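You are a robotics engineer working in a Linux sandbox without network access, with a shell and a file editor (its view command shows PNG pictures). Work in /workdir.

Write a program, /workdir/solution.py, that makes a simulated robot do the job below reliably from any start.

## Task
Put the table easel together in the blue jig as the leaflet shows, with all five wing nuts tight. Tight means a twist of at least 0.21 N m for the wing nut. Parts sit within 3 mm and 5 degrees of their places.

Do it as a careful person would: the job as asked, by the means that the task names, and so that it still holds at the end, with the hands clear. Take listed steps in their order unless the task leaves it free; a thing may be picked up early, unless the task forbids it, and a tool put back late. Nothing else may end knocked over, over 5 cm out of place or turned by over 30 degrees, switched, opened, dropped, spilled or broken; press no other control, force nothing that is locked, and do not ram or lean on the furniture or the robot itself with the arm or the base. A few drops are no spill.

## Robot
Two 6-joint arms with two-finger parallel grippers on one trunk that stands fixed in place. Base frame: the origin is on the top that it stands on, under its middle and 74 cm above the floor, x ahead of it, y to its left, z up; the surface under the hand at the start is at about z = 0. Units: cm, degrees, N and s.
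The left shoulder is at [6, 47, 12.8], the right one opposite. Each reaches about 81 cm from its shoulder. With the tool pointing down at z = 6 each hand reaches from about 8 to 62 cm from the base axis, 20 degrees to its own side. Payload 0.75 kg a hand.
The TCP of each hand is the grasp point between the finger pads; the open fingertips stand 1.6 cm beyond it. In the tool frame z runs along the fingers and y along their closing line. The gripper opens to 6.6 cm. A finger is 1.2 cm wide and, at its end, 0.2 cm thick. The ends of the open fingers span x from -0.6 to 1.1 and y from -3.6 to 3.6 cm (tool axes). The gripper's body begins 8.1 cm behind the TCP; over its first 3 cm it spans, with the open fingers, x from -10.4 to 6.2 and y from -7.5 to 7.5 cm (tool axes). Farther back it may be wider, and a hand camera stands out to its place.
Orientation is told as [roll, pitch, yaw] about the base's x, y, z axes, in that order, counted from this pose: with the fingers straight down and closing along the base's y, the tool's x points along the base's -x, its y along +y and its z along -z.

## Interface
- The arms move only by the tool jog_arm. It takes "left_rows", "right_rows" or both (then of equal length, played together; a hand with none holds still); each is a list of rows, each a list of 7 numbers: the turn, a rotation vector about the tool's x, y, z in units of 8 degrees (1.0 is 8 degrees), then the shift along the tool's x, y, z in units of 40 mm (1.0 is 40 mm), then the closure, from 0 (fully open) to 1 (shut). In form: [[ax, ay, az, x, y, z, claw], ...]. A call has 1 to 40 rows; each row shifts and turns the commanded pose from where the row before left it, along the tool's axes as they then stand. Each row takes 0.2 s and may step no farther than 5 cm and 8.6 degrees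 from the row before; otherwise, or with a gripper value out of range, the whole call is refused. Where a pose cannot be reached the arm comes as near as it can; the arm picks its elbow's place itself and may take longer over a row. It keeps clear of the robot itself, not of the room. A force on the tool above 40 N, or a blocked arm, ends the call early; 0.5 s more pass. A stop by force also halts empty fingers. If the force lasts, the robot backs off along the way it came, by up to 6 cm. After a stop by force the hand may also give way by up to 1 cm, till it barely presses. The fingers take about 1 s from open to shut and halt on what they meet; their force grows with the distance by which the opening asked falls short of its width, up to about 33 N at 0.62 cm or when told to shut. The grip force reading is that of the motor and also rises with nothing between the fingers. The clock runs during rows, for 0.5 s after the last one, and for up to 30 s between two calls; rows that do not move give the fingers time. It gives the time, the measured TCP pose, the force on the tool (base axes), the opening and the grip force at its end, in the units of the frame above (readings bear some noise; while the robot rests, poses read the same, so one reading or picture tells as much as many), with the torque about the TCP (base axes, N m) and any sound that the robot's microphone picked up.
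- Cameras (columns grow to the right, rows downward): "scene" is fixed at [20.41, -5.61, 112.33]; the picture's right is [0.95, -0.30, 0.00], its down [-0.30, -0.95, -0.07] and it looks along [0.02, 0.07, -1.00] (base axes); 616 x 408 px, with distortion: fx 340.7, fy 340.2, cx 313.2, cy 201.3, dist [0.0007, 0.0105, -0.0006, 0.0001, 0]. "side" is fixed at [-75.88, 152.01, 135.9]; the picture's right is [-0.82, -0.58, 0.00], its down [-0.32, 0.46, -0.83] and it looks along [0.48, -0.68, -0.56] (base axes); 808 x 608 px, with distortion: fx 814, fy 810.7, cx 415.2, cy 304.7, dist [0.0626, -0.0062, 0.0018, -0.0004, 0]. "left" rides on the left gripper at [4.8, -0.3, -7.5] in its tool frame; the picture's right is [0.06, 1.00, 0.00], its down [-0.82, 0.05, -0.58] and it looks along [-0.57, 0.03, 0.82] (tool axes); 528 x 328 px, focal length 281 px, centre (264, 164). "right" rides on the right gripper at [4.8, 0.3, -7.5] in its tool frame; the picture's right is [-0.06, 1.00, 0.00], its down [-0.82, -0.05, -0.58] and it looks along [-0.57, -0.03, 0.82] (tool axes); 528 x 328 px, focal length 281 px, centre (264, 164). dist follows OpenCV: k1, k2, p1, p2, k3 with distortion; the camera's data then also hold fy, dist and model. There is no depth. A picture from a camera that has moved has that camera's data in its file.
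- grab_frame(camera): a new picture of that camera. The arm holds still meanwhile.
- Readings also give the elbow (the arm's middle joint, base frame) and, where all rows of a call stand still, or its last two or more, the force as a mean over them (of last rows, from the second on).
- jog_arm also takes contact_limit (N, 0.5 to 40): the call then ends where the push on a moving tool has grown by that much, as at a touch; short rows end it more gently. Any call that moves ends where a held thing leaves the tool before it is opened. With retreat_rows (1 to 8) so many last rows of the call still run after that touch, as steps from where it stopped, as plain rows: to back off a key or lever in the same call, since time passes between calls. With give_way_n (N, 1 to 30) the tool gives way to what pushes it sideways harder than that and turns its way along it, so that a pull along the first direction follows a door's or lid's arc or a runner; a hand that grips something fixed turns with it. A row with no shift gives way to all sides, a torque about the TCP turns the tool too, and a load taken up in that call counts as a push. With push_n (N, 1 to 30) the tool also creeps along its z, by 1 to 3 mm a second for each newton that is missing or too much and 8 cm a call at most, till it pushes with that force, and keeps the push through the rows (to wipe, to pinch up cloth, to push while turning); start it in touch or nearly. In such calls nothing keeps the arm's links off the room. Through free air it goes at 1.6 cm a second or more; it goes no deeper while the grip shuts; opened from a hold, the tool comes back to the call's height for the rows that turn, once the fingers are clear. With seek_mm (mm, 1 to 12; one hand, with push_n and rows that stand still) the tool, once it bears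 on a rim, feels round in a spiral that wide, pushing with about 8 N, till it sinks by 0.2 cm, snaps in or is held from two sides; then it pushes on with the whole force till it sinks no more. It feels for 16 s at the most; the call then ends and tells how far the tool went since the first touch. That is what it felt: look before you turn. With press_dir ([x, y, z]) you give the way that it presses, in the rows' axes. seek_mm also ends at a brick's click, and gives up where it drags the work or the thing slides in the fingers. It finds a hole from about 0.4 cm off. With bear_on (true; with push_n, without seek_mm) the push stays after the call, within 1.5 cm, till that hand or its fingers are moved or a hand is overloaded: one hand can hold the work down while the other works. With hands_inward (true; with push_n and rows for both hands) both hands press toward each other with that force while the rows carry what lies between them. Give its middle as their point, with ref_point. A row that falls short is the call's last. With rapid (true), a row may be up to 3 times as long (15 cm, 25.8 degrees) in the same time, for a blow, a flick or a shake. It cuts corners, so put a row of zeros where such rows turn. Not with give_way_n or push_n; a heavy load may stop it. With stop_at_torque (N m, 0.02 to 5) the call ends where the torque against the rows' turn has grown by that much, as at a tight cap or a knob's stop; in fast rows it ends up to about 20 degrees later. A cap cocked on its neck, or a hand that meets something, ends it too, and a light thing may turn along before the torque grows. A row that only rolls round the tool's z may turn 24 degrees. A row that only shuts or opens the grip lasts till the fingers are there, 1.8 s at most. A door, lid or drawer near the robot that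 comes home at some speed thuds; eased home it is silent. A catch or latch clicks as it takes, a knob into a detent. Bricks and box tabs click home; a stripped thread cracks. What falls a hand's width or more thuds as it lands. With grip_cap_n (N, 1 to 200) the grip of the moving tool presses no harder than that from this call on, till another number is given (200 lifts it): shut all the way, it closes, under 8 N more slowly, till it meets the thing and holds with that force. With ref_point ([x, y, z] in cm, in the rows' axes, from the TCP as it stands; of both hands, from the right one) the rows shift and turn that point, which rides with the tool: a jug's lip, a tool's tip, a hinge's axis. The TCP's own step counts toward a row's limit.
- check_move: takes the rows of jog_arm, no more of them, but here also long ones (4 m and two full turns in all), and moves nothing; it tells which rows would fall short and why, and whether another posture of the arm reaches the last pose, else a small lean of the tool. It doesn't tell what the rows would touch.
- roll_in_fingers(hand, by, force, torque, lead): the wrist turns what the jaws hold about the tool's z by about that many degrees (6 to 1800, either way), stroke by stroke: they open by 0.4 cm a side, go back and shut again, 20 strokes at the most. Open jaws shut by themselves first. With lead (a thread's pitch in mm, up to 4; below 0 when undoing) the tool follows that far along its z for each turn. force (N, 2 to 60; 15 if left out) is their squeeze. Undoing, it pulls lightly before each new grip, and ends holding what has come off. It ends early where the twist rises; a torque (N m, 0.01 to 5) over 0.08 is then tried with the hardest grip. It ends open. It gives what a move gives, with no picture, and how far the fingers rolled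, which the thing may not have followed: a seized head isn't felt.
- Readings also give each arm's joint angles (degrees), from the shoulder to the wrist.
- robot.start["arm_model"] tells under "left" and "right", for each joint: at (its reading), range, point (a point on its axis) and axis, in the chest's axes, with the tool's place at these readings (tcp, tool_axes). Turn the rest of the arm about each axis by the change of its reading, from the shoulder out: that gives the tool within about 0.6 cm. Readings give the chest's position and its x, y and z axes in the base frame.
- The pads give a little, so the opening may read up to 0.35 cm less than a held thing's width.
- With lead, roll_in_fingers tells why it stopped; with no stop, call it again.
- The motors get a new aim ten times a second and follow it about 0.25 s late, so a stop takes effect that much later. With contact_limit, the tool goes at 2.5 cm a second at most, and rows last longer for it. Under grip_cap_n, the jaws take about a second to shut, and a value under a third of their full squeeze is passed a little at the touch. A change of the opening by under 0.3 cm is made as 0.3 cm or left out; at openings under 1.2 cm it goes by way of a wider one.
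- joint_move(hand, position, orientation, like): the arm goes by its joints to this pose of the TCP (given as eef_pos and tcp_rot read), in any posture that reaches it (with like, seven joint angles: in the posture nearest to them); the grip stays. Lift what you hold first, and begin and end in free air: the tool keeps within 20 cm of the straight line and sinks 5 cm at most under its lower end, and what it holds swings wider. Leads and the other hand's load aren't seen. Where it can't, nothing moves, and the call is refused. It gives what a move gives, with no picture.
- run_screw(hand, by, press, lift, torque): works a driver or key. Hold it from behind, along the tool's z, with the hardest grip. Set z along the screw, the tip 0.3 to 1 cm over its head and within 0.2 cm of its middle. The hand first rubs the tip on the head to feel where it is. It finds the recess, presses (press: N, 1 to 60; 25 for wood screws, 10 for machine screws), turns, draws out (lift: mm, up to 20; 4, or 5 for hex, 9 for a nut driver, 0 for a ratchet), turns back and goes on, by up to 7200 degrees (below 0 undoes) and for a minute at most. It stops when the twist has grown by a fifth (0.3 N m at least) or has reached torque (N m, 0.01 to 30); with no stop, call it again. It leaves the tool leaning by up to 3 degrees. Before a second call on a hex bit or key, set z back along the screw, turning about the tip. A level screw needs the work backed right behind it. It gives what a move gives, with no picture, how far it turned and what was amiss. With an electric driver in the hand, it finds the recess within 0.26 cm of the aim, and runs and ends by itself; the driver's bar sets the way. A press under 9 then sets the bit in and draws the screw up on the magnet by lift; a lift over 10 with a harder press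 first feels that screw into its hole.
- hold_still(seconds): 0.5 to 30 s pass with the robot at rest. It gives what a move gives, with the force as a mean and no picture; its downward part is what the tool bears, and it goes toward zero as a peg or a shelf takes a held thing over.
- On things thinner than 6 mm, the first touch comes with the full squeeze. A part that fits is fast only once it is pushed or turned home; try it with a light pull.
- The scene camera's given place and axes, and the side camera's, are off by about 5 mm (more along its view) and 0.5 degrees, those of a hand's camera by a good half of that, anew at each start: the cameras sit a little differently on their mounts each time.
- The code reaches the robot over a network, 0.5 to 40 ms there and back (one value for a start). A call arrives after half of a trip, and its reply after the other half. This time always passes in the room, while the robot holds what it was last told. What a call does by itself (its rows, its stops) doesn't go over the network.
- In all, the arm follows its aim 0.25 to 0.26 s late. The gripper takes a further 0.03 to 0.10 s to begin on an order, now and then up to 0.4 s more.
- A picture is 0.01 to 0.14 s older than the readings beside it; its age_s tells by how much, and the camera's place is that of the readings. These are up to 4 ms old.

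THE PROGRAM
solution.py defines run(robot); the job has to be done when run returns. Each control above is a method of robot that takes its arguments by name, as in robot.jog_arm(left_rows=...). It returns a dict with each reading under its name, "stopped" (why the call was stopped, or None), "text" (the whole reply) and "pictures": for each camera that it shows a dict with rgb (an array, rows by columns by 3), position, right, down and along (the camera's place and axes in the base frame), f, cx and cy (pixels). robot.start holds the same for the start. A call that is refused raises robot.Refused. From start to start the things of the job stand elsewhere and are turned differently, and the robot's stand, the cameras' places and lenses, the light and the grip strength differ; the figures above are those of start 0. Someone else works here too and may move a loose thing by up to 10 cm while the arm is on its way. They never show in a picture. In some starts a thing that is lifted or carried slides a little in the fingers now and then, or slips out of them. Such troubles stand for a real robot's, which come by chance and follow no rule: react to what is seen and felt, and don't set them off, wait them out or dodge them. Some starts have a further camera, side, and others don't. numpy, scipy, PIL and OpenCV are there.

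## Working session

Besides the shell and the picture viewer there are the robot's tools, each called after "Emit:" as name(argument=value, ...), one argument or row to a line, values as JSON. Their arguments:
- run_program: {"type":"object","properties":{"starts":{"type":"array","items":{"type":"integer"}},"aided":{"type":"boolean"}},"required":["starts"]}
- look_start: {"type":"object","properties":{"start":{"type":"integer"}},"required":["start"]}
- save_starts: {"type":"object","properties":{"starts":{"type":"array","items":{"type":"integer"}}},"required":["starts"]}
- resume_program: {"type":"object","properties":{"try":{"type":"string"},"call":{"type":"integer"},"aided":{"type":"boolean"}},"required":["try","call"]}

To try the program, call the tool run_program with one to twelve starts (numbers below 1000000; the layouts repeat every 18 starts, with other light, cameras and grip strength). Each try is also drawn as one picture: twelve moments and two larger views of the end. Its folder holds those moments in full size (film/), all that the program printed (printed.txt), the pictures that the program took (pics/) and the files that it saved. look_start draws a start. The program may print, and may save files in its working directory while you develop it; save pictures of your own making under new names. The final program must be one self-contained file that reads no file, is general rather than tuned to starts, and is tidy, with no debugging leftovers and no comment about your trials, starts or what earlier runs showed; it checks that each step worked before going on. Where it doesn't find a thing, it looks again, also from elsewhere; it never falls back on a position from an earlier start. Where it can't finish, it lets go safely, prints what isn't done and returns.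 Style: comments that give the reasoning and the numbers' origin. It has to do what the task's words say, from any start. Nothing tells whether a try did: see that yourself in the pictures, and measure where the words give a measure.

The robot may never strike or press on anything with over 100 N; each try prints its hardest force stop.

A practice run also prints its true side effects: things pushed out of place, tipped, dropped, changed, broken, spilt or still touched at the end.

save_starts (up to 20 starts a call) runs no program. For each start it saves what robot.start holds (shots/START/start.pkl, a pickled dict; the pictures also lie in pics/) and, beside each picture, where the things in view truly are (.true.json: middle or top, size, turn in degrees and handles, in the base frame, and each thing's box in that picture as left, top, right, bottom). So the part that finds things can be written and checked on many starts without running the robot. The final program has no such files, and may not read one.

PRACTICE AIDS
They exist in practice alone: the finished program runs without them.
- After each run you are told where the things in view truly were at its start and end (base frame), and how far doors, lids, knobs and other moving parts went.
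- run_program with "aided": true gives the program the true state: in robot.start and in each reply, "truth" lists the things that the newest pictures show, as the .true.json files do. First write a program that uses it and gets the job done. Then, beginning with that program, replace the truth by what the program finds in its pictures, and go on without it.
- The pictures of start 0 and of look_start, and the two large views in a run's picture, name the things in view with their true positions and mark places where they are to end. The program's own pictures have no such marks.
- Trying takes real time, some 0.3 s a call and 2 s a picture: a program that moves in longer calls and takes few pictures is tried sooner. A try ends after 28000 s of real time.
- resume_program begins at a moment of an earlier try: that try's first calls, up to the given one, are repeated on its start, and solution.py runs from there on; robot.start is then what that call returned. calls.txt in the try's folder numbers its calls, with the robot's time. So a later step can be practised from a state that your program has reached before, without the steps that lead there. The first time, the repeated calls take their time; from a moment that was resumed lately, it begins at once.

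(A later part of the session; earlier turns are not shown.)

```bash
cd /workdir; cat src/50_look.py
```

```text
# ------------------------------------------------------------------ keeping track of things

LONG_PARTS = {"ledge": 1, "head rail": 1, "leg": 2, "mast": 1, "prop": 1}


class Bench:
    """Both arms, and what is known of the things around them."""

    def __init__(self, robot):
        self.jig, self.built, self.loose, self.boards = None, [], [], []
        self.room = Room(self.world)
        self.right, self.left = self.arms = [Arm(robot, side, self.room) for side in ("right", "left")]
        self.busy = set(self.arms)
        self.last_seen = {}

    def world(self, but=None):
        return [thing for thing in [self.jig] + self.built + self.loose + self.boards if thing and thing is not but]

    def forget(self, thing):
        self.loose = [other for other in self.loose if other is not thing]

    def use(self, arm):
        """Send the other arm out of the way, to a place over its own side of the table."""
        for other in self.busy - {arm}:
            s = np.sign(SHOULDER[other.side][1])
            other.travel(pose((30, s * 36, 24), hanging(-s * 20 * DEG)), 20)
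        self.busy = {arm} - {None}
        return arm

    def onlooker(self, point):
        """The arm on a point's side of the table, ready to look; near the middle, the one that is at work."""
        arm = max(self.arms, key=lambda arm: point[1] * np.sign(SHOULDER[arm.side][1]) + 12 * (arm in self.busy))
        self.use(arm).gape = OPEN
        return arm

    # -------------------------------------------------------------- the jig

    def calibrate(self, arm):
        """Look at the jig from six sides, to find the errors of this arm's joints and camera. The right arm comes first."""
        self.use(arm).grip(OPEN)
        known, s = arm is self.left, np.sign(SHOULDER[arm.side][1])
        arm.offsets, arm.shift = np.zeros(6), np.zeros(3)
        middle = np.array([30, -4, PLATE])
        views = [arm.glance(middle, 36, arm.bearing(middle) + next(arm.whims), row=130)]
        arm.calibrate_mount(views)
        seen = find_jig(views[0])
        fit = Fit([(views[0], seen)], [], (2, 2, 2, 4, 4, 4), (20, 16, 12, 10, 8, 6, 4, 3, 2, 2))
        if fit.score < 0.4:
            raise Trouble(f"the {arm.side} camera does not find the jig")
        sightings = [arm.sighting(views[0], seen, fit)]
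        if not known:
            self.jig = Thing("jig", seen.T)
        arm.calibrate_joints(sightings, self.jig, known)
        for x, y, distance, swing, pitch, roll in ((7, 5, 21, -55, 0, 0), (6, -2, 24, 10, -20, 0), (-7, -4, 23, -25, 0, 20),
                                                   (-7, 6, 20, 60, 0, 0), (0, 6, 24, 140, 15, -15)):
            if not known:
                self.room.jig = self.jig.T[:2, 3]
            point = app(self.jig.T, (x, s * y, 2))
            views.append(arm.glance(point, distance, arm.bearing(point) - s * swing * DEG, pitch, roll))
            seen = Thing("jig", self.jig.T)
            fit = Fit([(views[-1], seen)], [], (1, 1, 1, 2, 2, 2), (14, 10, 8, 6, 4, 3, 2, 2))
            if fit.score > 0.5:
                sightings.append(arm.sighting(views[-1], seen, fit))
                arm.calibrate_joints(sightings, self.jig, known)
        arm.calibrate_mount(views)
        misfit = arm.calibrate_joints(sightings, self.jig, known)
        note("calibrated", n=len(sightings), misfit=misfit, jig=self.jig.T[:2, 3])
        # The misfit is in standard deviations.
        if len(sightings) < 4 or misfit > 2.5:
            raise Trouble(f"the {arm.side} camera's views of the jig do not agree")

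    def sight_jig(self, view, others=(), anywhere=False):
        """The rigid step that takes the jig, with all that is built in it, to where this view shows it; None if it does not.

        The step is mostly this posture's share of the calibration error. One too
        large for that means that the jig has slid, and its place is updated."""
        group, rated = [self.jig] + self.built, []
        near, far = ((0.15, 0.15, 0.1, 0.1, 0.1, 0.3), (8, 6, 4, 3, 2, 2)), ((1, 1, 0.1, 0.1, 0.1, 3), (24, 20, 14, 10, 6, 4, 3, 2))
        # A wider search finds false matches more easily, so it has to fit clearly better.
        for handicap, (doubt, radii) in ((0, near), (0.1, far), (0.25, far))[:2 + anywhere]:
            start = find_jig(view).T @ inv(self.jig.T) if handicap > 0.1 else np.eye(4)
            seen = [Thing(thing.kind, start @ thing.T) for thing in group]
            fit = Fit([(view, thing) for thing in seen], seen + self.loose + self.boards + list(others), doubt, radii)
            rated.append((fit.score * min(1, fit.count / (20 + 300 * handicap)) - handicap, fit.count, seen[0].T))
            if rated[-1][0] > 0.55:
                break
        rating, count, T = max(rated, key=lambda entry: entry[0])
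        if rating < 0.55 and not anywhere: note("jig", None, view, r=np.array([r[0] for r in rated]), n=count, moved=gap(T, self.jig.T))
        if rating < 0.3:
            return None
        flat = level(*T[:2, 3], 0, heading(T[:3, 0]))
        if count > 100 and rating > 0.4 and norm(app(flat, self.jig.shape.corners) - self.jig.corners).max() > 0.5:
            slide = flat @ inv(self.jig.T)
            note("JIG SLID", None, view, r=rating, n=count, by=gap(flat, self.jig.T))
            for thing in group:
                thing.T = slide @ thing.T
        return T @ inv(self.jig.T)

    def align(self, views, others=(), anywhere=False):
        """Correct the views' poses by the jig where they show it."""
        placed = []
        for view in views:
            step = self.sight_jig(view, others, anywhere)
            placed += [] if step is None else [(view, inv(step @ self.jig.T) @ view.T)]
        for view, T in placed:
            view.T = self.jig.T @ T

    # -------------------------------------------------------------- from afar

    def overview(self, arm, points, yaws):
        """Far pictures of these points, and the plan of the table round them."""
        self.use(arm).gape = OPEN
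        views = [arm.glance((*point, 2), 38, yaw, 12, row=60) for point, yaw in zip(points, yaws)]
        if arm.cast is None:
            # Most of what an overview shows is grey board and grey-green table.
            arm.cast = np.median([np.median(view.tones[view.open, 1]) for view in views])
            for view in views:
                view.cast = arm.cast
        return views, Plan(np.min(points, 0) - 23, np.max(points, 0) + 23, 0.25, self.room)

    def side_view(self, arm):
        s = np.sign(SHOULDER[arm.side][1])
        points = [self.room.jig + (1 + 6 * (-1) ** k, s * (24.5 + 7 * k)) for k in range(4)]
        return self.overview(arm, points, [-s * 90 * DEG] * 4)

    def round_view(self, point):
        arm = self.onlooker(point)
        views, plan = self.overview(arm, [point[:2]] * 3, arm.bearing(point) + np.array([-60, 0, 60]) * DEG + next(arm.whims))
        if norm(point - self.jig.middle) < 22:
            self.align(views, anywhere=True)
        return views, plan

    def survey(self, arm, board, kinds):
        """Find a board and the parts that lie on an arm's side."""
        views, plan = self.side_view(arm)
        if all(thing.kind != board for thing in self.boards):
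            self.boards += filter(None, [find_board(board, plan, views, self.world())])
        self.review(views, plan, kinds)

    def lacking(self, kinds):
        return [kind for kind in kinds if sum(thing.kind == kind for thing in self.built + self.loose) < LONG_PARTS[kind]]

    def review(self, views, plan, kinds=LONG_PARTS):
        """Bring the map up to date: drop what is no longer where it was, and take in what is new."""
        for part in [thing for thing in self.loose if plan.covers(thing.middle) and thing.kind != "washer"]:
            seen = Thing(part.kind, part.T)
            rating = rate_long(seen, views, self.world(part)) if part.kind in LONG_PARTS else 0
            if part.kind in LONG_PARTS: note("still?", part, rating=rating, moved=norm(seen.corners - part.corners).max())
            if rating < 0.4 or norm(seen.corners - part.corners).max() > 1.2:
                self.forget(part)
        tried = []
        while self.lacking(kinds) and len(tried) < 8:
            places = [(share, place) for share, place in find_oblongs(self.lacking(kinds), plan, views, self.world())
                      if share > 0.3 and all(norm(place[:2, 3] - other[:2, 3]) > 1.5 for other in tried)]
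            if not places:
                break
            tried.append(places[0][1])
            note("oblong", None, views[len(tried) % len(views)], share=float(places[0][0]), p=tried[-1][:3, 3], yaw=heading(tried[-1][:3, 0]) / DEG)
            self.identify(tried[-1], self.lacking(kinds))
        self.add_lumps(plan, views)

    def add_lumps(self, plan, views):
        """Warm patches that are neither a known thing nor a rim of one count as lumps."""
        known = [thing for thing in self.built + self.loose if thing.kind in ("nut", "lump")]
        lumps = [lump for lump in find_lumps(plan, views, self.world())
                 if all(norm(lump.middle[:2] - other.middle[:2]) > 2.1 for other in known)]
        if lumps: note("lumps", at=" ".join("%.0f,%.0f,%.0f" % tuple(lump.T[:3, 3]) for lump in lumps))
        self.loose += lumps

    # -------------------------------------------------------------- from near

    def close_views(self, point, distance, yaw, spread, pitch, row):
        """Two pictures of a point, from either side of yaw; none if the camera cannot get there."""
        arm = self.onlooker(point)
        yaw = arm.bearing(point) if yaw is None else min(
            yaw + np.arange(-2, 3) * np.pi, key=lambda either: abs(either - arm.bearing(point)))
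        try:
            views = [arm.glance(point, distance, yaw + s * spread * DEG, pitch, row=row, floor=10) for s in (-1, 1)]
        except Unreachable:
            return []
        for board in self.boards:
            seen = Thing(board.kind, board.T)
            fit = Fit([(view, seen) for view in views], self.world(board), (0.4, 0.4, 0.01, 0.02, 0.02, 1), (10, 8, 6, 4, 3, 2))
            if fit.count > 30 and fit.score > 0.4:
                board.T = seen.T
        return views

    def identify(self, place, kinds):
        """Find out which long part lies on an oblong and which way round, with its length across the pictures."""
        views = self.close_views(place[:3, 3], 24, heading(place[:3, 1]), 25, 5, 90)
        rated = []
        for slack in (1, 10):
            rated += [(rate_long(part, views, self.world(), slack) - slack / 100, part)
                      for kind in kinds for part in long_guesses(kind, place, self.room.relief) if views]
            rating, part = max(rated, key=lambda entry: entry[0], default=(0, None))
            if rating > 0.7:
                break
        if rating > 0.55:
            self.loose.append(part)
        if views: note("is", part, views[0], p=part.middle, tilt=tilt(part.T), all=" ".join("%s%.2f" % (t.kind[:3], r) for r, t in sorted(rated, key=lambda e: -e[0])[:4]), second=dump(views[1]))

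    def examine(self, thing):
        """The wing nut that lies at or near a thing's place, which it replaces in the map; or None."""
        self.forget(thing)
        views = self.close_views(thing.middle, 17, None, 50, -8, 130)
        if not views:
            return None
        plan = Plan(thing.middle[:2] - 7, thing.middle[:2] + 7, 0.25, self.room)
        self.loose = [other for other in self.loose if other.kind != "lump" or norm(other.middle - thing.middle) > 5]
        nut = find_nut(thing.middle, views, self.world())
        self.loose += filter(None, [nut])
        self.add_lumps(plan, views)
        dump(views[1])
        return nut

    def locate_washer(self):
        """Look on its stand or where it last was, then ever farther from there."""
        for washer in [thing for thing in self.loose if thing.kind == "washer"]:
            self.forget(washer)
        board = next((thing for thing in self.boards if thing.kind == "rail board"), self.jig)
        first = self.last_seen.get("washer", app(board.T, STAND))
        grid = first * (1, 1, 0) + np.array(box(np.arange(-4, 5) * 11, np.arange(-7, 8) * 11, (0,)))
        for point in sorted(grid[self.room.on_table(grid)], key=lambda point: norm(point - first))[:30]:
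            point[2] = self.room.relief.under(point, 0.6)
            views = self.close_views(point, 20, None, 40, 0, 100)
            found = [find_washer(view, point, 7, self.world()) for view in views]
            if found: note("washer?", found[0][1], views[0], scores=np.array([f[0] for f in found]), a=found[0][1].middle, b=found[1][1].middle, second=dump(views[1]))
            if found and min(score for score, _ in found) > 0.5 and norm(found[0][1].middle - found[1][1].middle) < 0.8:
                washer = Thing("washer", level(*(found[0][1].T + found[1][1].T)[:3, 3] / 2, heading(board.T[:3, 0])))
                self.loose.append(washer)
                off = (washer.middle - app(board.T, STAND)) * (1, 1, 0)
                if norm(off) < 1.5 and "washer" not in self.last_seen:
                    # Untouched, it marks its stand's place better than the board's far edges do.
                    board.T, washer.T[2, 3] = moved(board.T, off), STAND[2]
                return washer
        raise Trouble("the washer is nowhere to be seen")

    def locate(self, kind, avoid):
        """A loose part of this kind, the nearest to the jig first but last those at places to avoid."""
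        if kind == "washer":
            return self.locate_washer()

        def remoteness(thing):
            # A lump on the jig is most often a rim of what is built there.
            doubtful = thing.kind == "lump" and thing.T[2, 3] > PLATE - 0.1
            shunned = sum(norm((thing.middle - place)[:2]) < 2.5 for place in avoid)
            return norm(thing.middle - self.jig.middle) + 150 * doubtful + 100 * shunned

        front = app(self.jig.T, (-14, 0, 0))
        for search in (None, lambda: self.side_view(self.right), lambda: self.round_view(self.jig.middle),
                       lambda: self.round_view(front), lambda: self.side_view(self.left)):
            if search:
                self.review(*search())
            for _ in range(5):
                parts = [thing for thing in self.loose if thing.kind == kind or (thing.kind, kind) == ("lump", "nut")]
                part = min(parts, key=remoteness, default=None)
                if part is None or (search is None and part.kind == "lump" and part.T[2, 3] > PLATE - 0.1):
                    break
                part = self.examine(part) if kind == "nut" else part
                if part:
                    return part
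        raise Trouble(f"no {kind} is to be seen")

    def refit(self, view, part):
        """Correct a loose part's place by a picture from just above it. Gives whether it is there."""
        world, before = self.world(part), part.middle
        if part.kind == "washer":
            score, seen = find_washer(view, part.T[:3, 3], 0.6, world)
            part.T = moved(part.T, (seen.middle - before) * (1, 1, 0))
            note("hover", part, view, score=score, moved=part.middle - before)
            return score > 0.4
        if part.kind == "nut":
            # Its wings are so thin that their edges are told apart only once the silhouette is in place.
            window = Window(view, before, world)
            area, shift = window.match(part.shape, part.T[:3, :3])
            part.T = moved(part.T, view.point(view.pixel(before + shift @ window.axes), before[2]) - before)
            fit = Fit([(view, part)], world, (0.1, 0.1, 0.01, 0.1, 0.1, 4), (5, 4, 3, 2, 2))
            note("hover", part, view, fit, area=area, moved=part.middle - before)
            return area > 1 and fit.score > 0.3
        fit = Fit([(view, part)], world, (0.5, 0.5, 0.08, 0.4, 0.4, 2), (20, 14, 10, 6, 4, 3, 2, 2))
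        note("hover", part, view, fit, marks=fit.marks, moved=part.middle - before)
        return fit.score > 0.45
```

```bash
cd /workdir; cat src/70_job.py; cat dev/vw.py; cat /tmp/ed1.py
```

```text
# ------------------------------------------------------------------ the job

# With the fingers as a fork round its wings, a nut trails the wrist by LAG. Each stroke ends near the wrist's limit.
LAG, STROKE_END = 30 * DEG, 165 * DEG
FORK, PAST_WINGS = 1.5, 4.4      # openings: just wider than a nut's body, and clear of its wing tips
TIGHT = 0.4                      # N m as read: the 0.21 asked, plus the wrist's friction and as much again as margin
ENTERS, TRAVEL = 0.2, 0.6        # a nut sinks this far over its stud before the thread takes, and then has this far to go
ADVANCE = 0.05                   # a stroke makes half a turn, and the pitch is 1 mm
TRIES, MISHAPS = 7, 18           # how often one step is tried, and how many mishaps the whole job may have


class Job(Hands):
    def __init__(self, robot):
        super().__init__(robot)
        self.begun = set()       # the studs on which a nut has been let go
        self.troubles = 0

    def stud(self, kind, side):
        """The foot of a rail's peg: side is 1 for the left one, 0 for the middle one and -1 for the right one."""
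        rail = next(thing for thing in self.built if thing.kind == kind)
        spacing, height = (LEDGE_STUD, LEDGE_HEIGHT) if kind == "ledge" else (HEAD_STUD, RAIL_HEIGHT)
        return app(rail.T, (side * spacing * np.sign(rail.T[:3, 0] @ self.jig.T[:3, 1]), 0, height))

    # -------------------------------------------------------------- checking

    def measure(self, arm, kind, seat, mapped=None):
        """The part at or near a seat (a pose in the jig's frame), measured against the jig from two sides; or None."""
        part, long, views = Thing(kind, self.jig.T @ seat), kind in LONG_PARTS, []
        self.use(arm).gape, whim = OPEN, next(arm.whims) * (self.troubles > 0)
        self.loose.append(part)
        try:
            for s in (-1, 1):
                point = app(part.T, part.shape.middle + X * s * 0.6 * part.shape.radius * long)
                views.append(arm.glance(point, 20, arm.bearing(point) + s * 35 * DEG + whim, 10, row=80) if long else
                             arm.glance(point, 16, arm.bearing(point) + s * 45 * DEG + whim, -12, row=130, floor=12))
        finally:
            self.forget(part)
        self.align(views, [part])
        # A nut may stand at any turn and anywhere up its stud, and the prop may have swung about its own.
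        starts = ([level(0, 0, z, yaw) for z in (0, TRAVEL / 2, TRAVEL) for yaw in AROUND / 2] if kind == "nut" else
                  [level(0, 0, 0, yaw * DEG) for yaw in (range(-30, 31, 3) if kind == "prop" else (0,))])
        doubt = (0.2, 0.2, 0.3, 1, 2, 1) if long else (0.06, 0.06, 0.2, 2, 2, 10 if kind == "nut" else 0.1)
        parts = [Thing(kind, self.jig.T @ seat @ start) for start in starts]
        radii = (10,) * long + (6, 4, 3, 2, 2)
        scores = [Fit([(view, part) for view in views], self.world(mapped), doubt, radii).score for part in parts]
        part = parts[np.argmax(scores)]
        note("measured", part, views[0], score=max(scores), gap=gap(part.T, self.jig.T @ seat), second=dump(views[1]), tr=tr(part.kind, part.middle))
        return part if max(scores) > (0.5 if kind == "nut" else 0.4) else None

    def inspect(self, arm, kind, seat):
        """Count the part just let go as built if it is in its seat: the 3 mm allowed, and 1 mm for the measuring.

        Heights are measured less surely, but a long part that has missed its seat lies 7 mm too high at one end."""
        part = self.measure(arm, kind, seat)
        T, length = self.jig.T @ seat, SHAPES[kind].corners[:, 0]
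        ends = np.outer([length.min(), length.max()], X) * (kind in LONG_PARTS)
        allowed = (0.4, 0.4, 0.55) if kind in LONG_PARTS else 0.33
        if not part or norm((app(part.T, ends) - app(T, ends)) / allowed).max() > 1:
            self.loose += [part] if part and kind in LONG_PARTS else []
            raise Trouble(f"the {kind} is not in its seat")
        self.loose = [thing for thing in self.loose if norm(thing.middle - part.middle) > 2]
        self.built.append(part if kind == "nut" else Thing(kind, T))
        self.part = self.taken_at = None

    # -------------------------------------------------------------- laying in

    def build(self, kind, goals, depth):
        self.fetch(kind, goals)
        arm, seat = self.hold.arm, inv(self.jig.T) @ self.hold.goal
        # The fingers may reach below a washer; it then drops the rest of the way down its stud.
        drop = max(0, 0.1 - app(self.hold.G, FINGERTIP)[:, 2].min()) if kind == "washer" else 0
        self.set_down(raised(seat, drop), depth - drop)
        self.let_go(4)
        self.inspect(arm, kind, seat)

    def rail(self, kind):
        x, z = (LEDGE_X, PLATE) if kind == "ledge" else (HEAD_X, RISER)
        self.build(kind, [self.jig.T @ level(x, 0, z, s * 90 * DEG) for s in (1, -1)], 0.9)

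    def slat_seat(self, kind, side):
        head, foot = self.stud("head rail", side), self.stud("ledge", side)
        return raised(level(*head, heading(head - foot)), SLAT * (kind == "prop"))

    def slat(self, kind, side):
        self.build(kind, [self.slat_seat(kind, side)], (STUD if side else LONG_STUD) - SLAT * (kind == "prop"))

    def washer(self):
        point = self.stud("head rail", 0) + Z * (SLAT + LEAF)
        self.build("washer", [level(*point, yaw) for yaw in np.arange(24) * 15 * DEG], LONG_STUD - SLAT - LEAF)

    # -------------------------------------------------------------- screwing

    def twist(self, arm):
        """The torque with which the tool's turning is resisted."""
        return -arm.torque @ arm.T[:3, 2]

    def stroke(self, arm, T):
        """Turn the nut on with the fork kept at T. Gives whether it got tight."""
        for _ in range(4):
            stopped = arm.play(arm.aiming(T) + arm.rolling(STROKE_END), stop_at_torque=0.15)
            # A fork that has pinched the wings for a moment ends the call as if it had lost them.
            if (stopped and "left the tool" not in stopped) or self.twist(arm) > 0.15:
                for _ in range(6):
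                    if self.twist(arm) < TIGHT and arm.wrist + 6 * DEG < HIGHEST[5] - 2 * DEG:
                        arm.play(arm.aiming(T) + arm.rolling(arm.wrist + 6 * DEG, 3.1 * DEG) + arm.gripping(arm.gape))
            if self.twist(arm) > TIGHT or arm.wrist > STROKE_END - 10 * DEG:
                break
        return self.twist(arm) > TIGHT

    def swing_back(self, arm, T, angle, lead):
        """Open the fingers, roll back to this angle and get them centred over T. Gives the aim's sideways lead, improved.

        Rolling shakes the joints loose, so that here the arm rests within a few millimetres of its aim,
        though at a long reach up to 0.9 cm below it. The open fingertips of a leaning hand sweep lower still."""
        axis = T[:3, 2]
        above = moved(T, -axis * (0.7 + 0.04 * (180 - tilt(T))))
        for k in range(5):
            shake = arm.rolling if k else lambda _: []
            arm.play(arm.gripping(PAST_WINGS) + arm.aiming(moved(above, lead)) + shake(angle + 45 * DEG) + arm.rolling(angle))
            off = np.cross(np.cross(axis, (T - arm.T)[:3, 3]), axis)
            lead = np.clip(lead + 0.4 * off, -0.7, 0.7)
            if k: note("settle", k=k, off=off, lead=lead)
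            # The pads reach only 0.35 cm past the wrist's axis on their short side.
            if norm(off) < 0.22 + 0.04 * k:
                return lead
        raise Trouble("the hand does not stay over the nut")

    def screw(self, arm, seat, undo):
        """Run the nut that stands between the fingers on its stud tight, half a turn at a time; or undo it by one stroke."""
        lean, lead = 180 - tilt(arm.T), np.zeros(3)
        wings = arm.wrist + heading(self.part.T[:3, 0] @ arm.as_true(arm.aim)[:3, :3])
        to_go = np.clip(self.part.T[2, 3] - seat[2, 3], 0, TRAVEL)
        # With the fingertips on the seat's level, the wrist's axis is to meet the stud's 0.6 cm above them.
        R = self.jig.T[:3, :3].T @ arm.T[:3, :3]
        work = pose(seat[:3, 3] + 0.6 * Z - (TIP - 0.6) * R[:, 2], R)
        for k in range(round(to_go / ADVANCE) + 8):
            # The jig creeps a little with each stroke, and may jump when the nut bites.
            if k < 2 or k % 3 == 0 or k * ADVANCE > to_go:
                seen = self.sighted(work, arm.see())
            # The fingertips keep beside the nut's body, which centres the fork, and well above what it clamps.
            T = raised(seen, 0.35 + max(0, to_go - k * ADVANCE) / 2 + 0.012 * lean)
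            earliest = (-15 if undo else -100) * DEG
            start = (wings - earliest) % np.pi + earliest
            lead = self.swing_back(arm, T, start, lead)
            note("stroke", k=k, off=(T - arm.T)[:3, 3], lead=lead, seen=seen[:3, 3], start=start / DEG, tr=tr("wing nut", T[:3, 3]))
            arm.play(arm.aiming(moved(T, lead)) + arm.gripping(FORK))
            # Where friction holds the hand up, the fork would ride above the body; so it is aimed lower by nearly as much.
            aim = moved(T, lead - Z * np.clip(0.8 * (arm.T - T)[2, 3], 0, 0.6))
            if arm.opening > FORK + 0.4:
                wings += np.pi / 2       # the pads have met the wings' tips
            elif undo:
                arm.play(arm.aiming(aim) + arm.rolling(start - 140 * DEG))
                return
            elif self.stroke(arm, aim):
                note("tight", k=k, M=self.twist(arm), off=(T - arm.T)[:3, 3], op=arm.opening, lean=lean)
                return
            elif norm((T - arm.T)[:2, 3]) > 0.8:
                raise Trouble("the fork has slipped off the nut")
            else:
                wings = max(start, arm.wrist - LAG)
        raise Trouble("the nut does not get tight")

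    def set_on(self, goals):
        """Fetch a nut, set it on its stud and start its thread. Gives the arm."""
        self.fetch("nut", goals)
        arm, G = self.hold.arm, self.hold.G
        self.set_down(inv(self.jig.T) @ self.hold.goal, ENTERS)
        # The thread takes within 10 degrees. Turned much farther in a firm grip, the nut would drag the jig about.
        arm.play(arm.rolling(min(arm.wrist + 40 * DEG, STROKE_END + 5 * DEG), 10 * DEG), stop_at_torque=0.15)
        self.part.T, self.hold = arm.T @ inv(G), None
        # With the press taken off first, the hand does not drop as the fingers open.
        arm.play(arm.aiming(arm.T) + arm.gripping(FORK))
        return arm

    def straddle(self, holds, goals, opening, meet):
        """Bring open fingers down round something that is built in, in the best of the holds. Gives the arm."""
        hold = cheapest(self.delivers(self.with_arms(holds), np.array(goals), 0, 2.5))
        if not hold:
            raise Trouble("no hand reaches that far")
        arm, T = self.use(hold.arm), inv(self.jig.T) @ hold.goal @ hold.G
        arm.gape = opening
        arm.travel(raised(self.jig.T @ T, 3.5), CARRY + 3)
        if arm.sink(self.sighted(T, arm.see()), meet) > 0.4:
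            raise Trouble(f"the fingers do not get down beside the {self.part.kind}")
        return arm

    def nut(self, rail, side, undo=False):
        stack = SLAT if side else SLAT + LEAF + WASHER
        point = self.stud(rail, side) + Z * stack
        seat = inv(self.jig.T) @ level(*point)
        self.built = [thing for thing in self.built if thing.kind != "nut" or norm(thing.middle - point) > 3]
        self.part = self.measure(self.onlooker(point), "nut", seat) if (rail, side) in self.begun else None
        goals = [self.jig.T @ seat @ level(0, 0, TRAVEL, yaw) for yaw in np.arange(24) * 15 * DEG]
        arm = self.straddle(seating_holds("nut"), goals, PAST_WINGS, 1.7) if self.part else self.set_on(goals)
        self.begun.add((rail, side))
        self.taken_at = None
        self.screw(arm, seat, undo)
        # A wrist that is still wound up as the fingers open loses that part of its command, and every later row its aim.
        arm.play(arm.rolling(joints_of(arm.side, arm.read)[5] - LAG / 3))
        arm.grip(PAST_WINGS)
        arm.withdraw(4)
        self.inspect(arm, "nut", seat)

    def astray(self, prop):
        """Measure by what angles the prop's leg stands up from the mast and lies off its line."""
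        seat = inv(self.jig.T) @ self.slat_seat("prop", 0)
        seen = self.measure(self.onlooker(prop.middle), "prop", seat, prop)
        if not seen:
            raise Trouble("the prop is not to be seen on its stud")
        self.part, prop.T = prop, seen.T
        return -seen.T[2, 0], abs(gap(prop.T, self.jig.T @ seat)[5])

    def straighten(self, prop, swing):
        """Close the fingers over the prop's place, which swings it back. Open, they leave it 2.4 cm to either side."""
        holds = holds_across("prop", (-np.clip(1.8 / np.tan(swing), 4.5, 12),), (0, np.pi), (0, -10, 10, -20))
        arm = self.straddle(holds, [self.slat_seat("prop", 0)], OPEN, 0.8)
        arm.grip(WIDTH["prop"])
        note("squeezed", op=arm.opening, F=arm.force, tr=tr("prop", prop.middle, 30), jig=tr("jig", prop.middle, 30))
        arm.grip(OPEN)
        arm.withdraw(4)
        prop.T = self.slat_seat("prop", 0)

    def fold(self, prop):
        """Press the prop's leg down on the mast with shut fingers, for its stiff hinge stays where it was pushed."""
        holds = holds_across("prop", (-13,), (0, np.pi), (0, -10, 10, -20))
        prop.T = self.slat_seat("prop", 0)
        # A hold has the fingertips 0.65 cm below the leg's top.
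        self.straddle(holds, [raised(prop.T, 0.6)], 0, 1.5).withdraw(4)
        note("folded", tr=tr("prop leg", prop.middle, 30))

    def middle_nut(self):
        """The prop hangs on this stud alone. A finger may swing it aside, and the tight nut would lock it so."""
        prop = next(thing for thing in self.built if thing.kind == "prop")
        for _ in range(3):
            self.nut("head rail", 0)
            rise, swing = self.astray(prop)
            note("astray", rise=rise / DEG, swing=swing / DEG, tr=tr("prop leg", prop.middle, 30))
            if rise > 0.7 * DEG:
                self.fold(prop)
            if swing < 3 * DEG:
                return
            self.nut("head rail", 0, undo=True)
            self.part = prop
            self.straighten(prop, swing)
        raise Trouble("the prop does not come straight")

    # -------------------------------------------------------------- all in all

    def steps(self):
        """Getting to know the bench, then the leaflet's steps in their order."""
        return [("calibrating the right arm", self.calibrate, self.right),
                ("looking over the right side", self.survey, self.right, "rail board", ("ledge", "head rail")),
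                ("calibrating the left arm", self.calibrate, self.left),
                ("looking over the left side", self.survey, self.left, "leg board", ("leg", "mast", "prop")),
                ("the ledge", self.rail, "ledge"), ("the head rail", self.rail, "head rail"),
                ("the right leg", self.slat, "leg", -1), ("the left leg", self.slat, "leg", 1),
                ("the mast", self.slat, "mast", 0), ("the prop", self.slat, "prop", 0), ("the washer", self.washer),
                ("the ledge's right nut", self.nut, "ledge", -1), ("the head rail's right nut", self.nut, "head rail", -1),
                ("the middle nut", self.middle_nut), ("the ledge's left nut", self.nut, "ledge", 1),
                ("the head rail's left nut", self.nut, "head rail", 1)]

    def attempt(self, name, step, *arguments):
        """Do a step, and after a mishap look again and do it anew. Gives whether it is done."""
        for attempt in range(TRIES):
            try:
                if attempt and step not in (self.calibrate, self.survey):
                    self.recover()
                step(*arguments)
                return True
            except Exception as trouble:      # a picture that defeats the sums is a mishap like any other
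                note("TROUBLE", step=name, why=str(trouble)[:110] if isinstance(trouble, Trouble) else traceback.format_exc(limit=-3))
                print(f"Trouble with {name}: {trouble}.")
                self.troubles += 1
                if self.troubles > MISHAPS:
                    break
        return False

    def stand_clear(self):
        """Put down what is held, and take both hands away from the work."""
        for action in (self.put_back, self.free_hands, lambda: self.use(None)):
            try:
                action()
            except Trouble as trouble:
                print(f"Trouble while standing clear: {trouble}.")


def run(robot):
    job = Job(robot)
    left = job.steps()
    while left and job.attempt(*left[0]):
        left.pop(0)
    job.stand_clear()
    print("Not done: " + ", ".join(step[0] for step in left) + "." if left else "The easel is together, with all five nuts tight.")
"""vw.py cols scale run:n[,n..][@x0,y0,x1,y1] ...   overlays of noted views (n- = no dots)"""
from off import *
def load(run,n):
    d=glob.glob(f'/workdir/runs/{run}*')[0] if '_' not in run else '/workdir/runs/'+run.replace('_','_start')
    rgb,op,T,tool,f,c,W,*cast=pickle.load(open(f'{d}/v{int(n):03d}.pkl','rb'))
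    if cast: rgb=cv2.imdecode(rgb,1)
    v=View(dict(rgb=rgb,f=f,cx=c[0]+.5,cy=c[1]+.5,position=T[:3,3],right=T[:3,0],down=T[:3,1],along=T[:3,2]),op); v.place(tool,inv(tool)@T)
    v.cast=cast[0] if cast else 0
    Ws=[Thing(k,P) for k,P,_ in W]; part=[t for t,w in zip(Ws,W) if w[2]]
    return v,Ws,part[0] if part else None
if __name__=='__main__':
    cols,s=int(sys.argv[1]),float(sys.argv[2]); ims=[]
    for a in sys.argv[3:]:
        a,_,box_=a.partition('@'); run,ns=a.split(':')
        for n in ns.split(','):
            v,W,p=load(run,n.rstrip('-')); im=draw(v,[] if n[-1]=='-' else W,W,s)
            if box_: x0,y0,x1,y1=(int(float(x)*s) for x in box_.split(',')); im=im[y0:y1,x0:x1].copy()
            cv2.putText(im,run+':'+n,(3,12),0,.45,(0,255,255)); ims.append(im)
    grid(ims,cols)
import re
def sub(f,a,b,n=1):
    p='/workdir/src/'+f; s=open(p).read()
    assert s.count(a)>=1,(f,a[:60]); assert n==0 or s.count(a)==n,(f,a[:60],s.count(a))
    open(p,'w').write(s.replace(a,b))
def between(f,a,b,new):
    p='/workdir/src/'+f; s=open(p).read(); i=s.index(a); j=s.index(b,i) if b else len(s)
    open(p,'w').write(s[:i]+new+s[j:])
```

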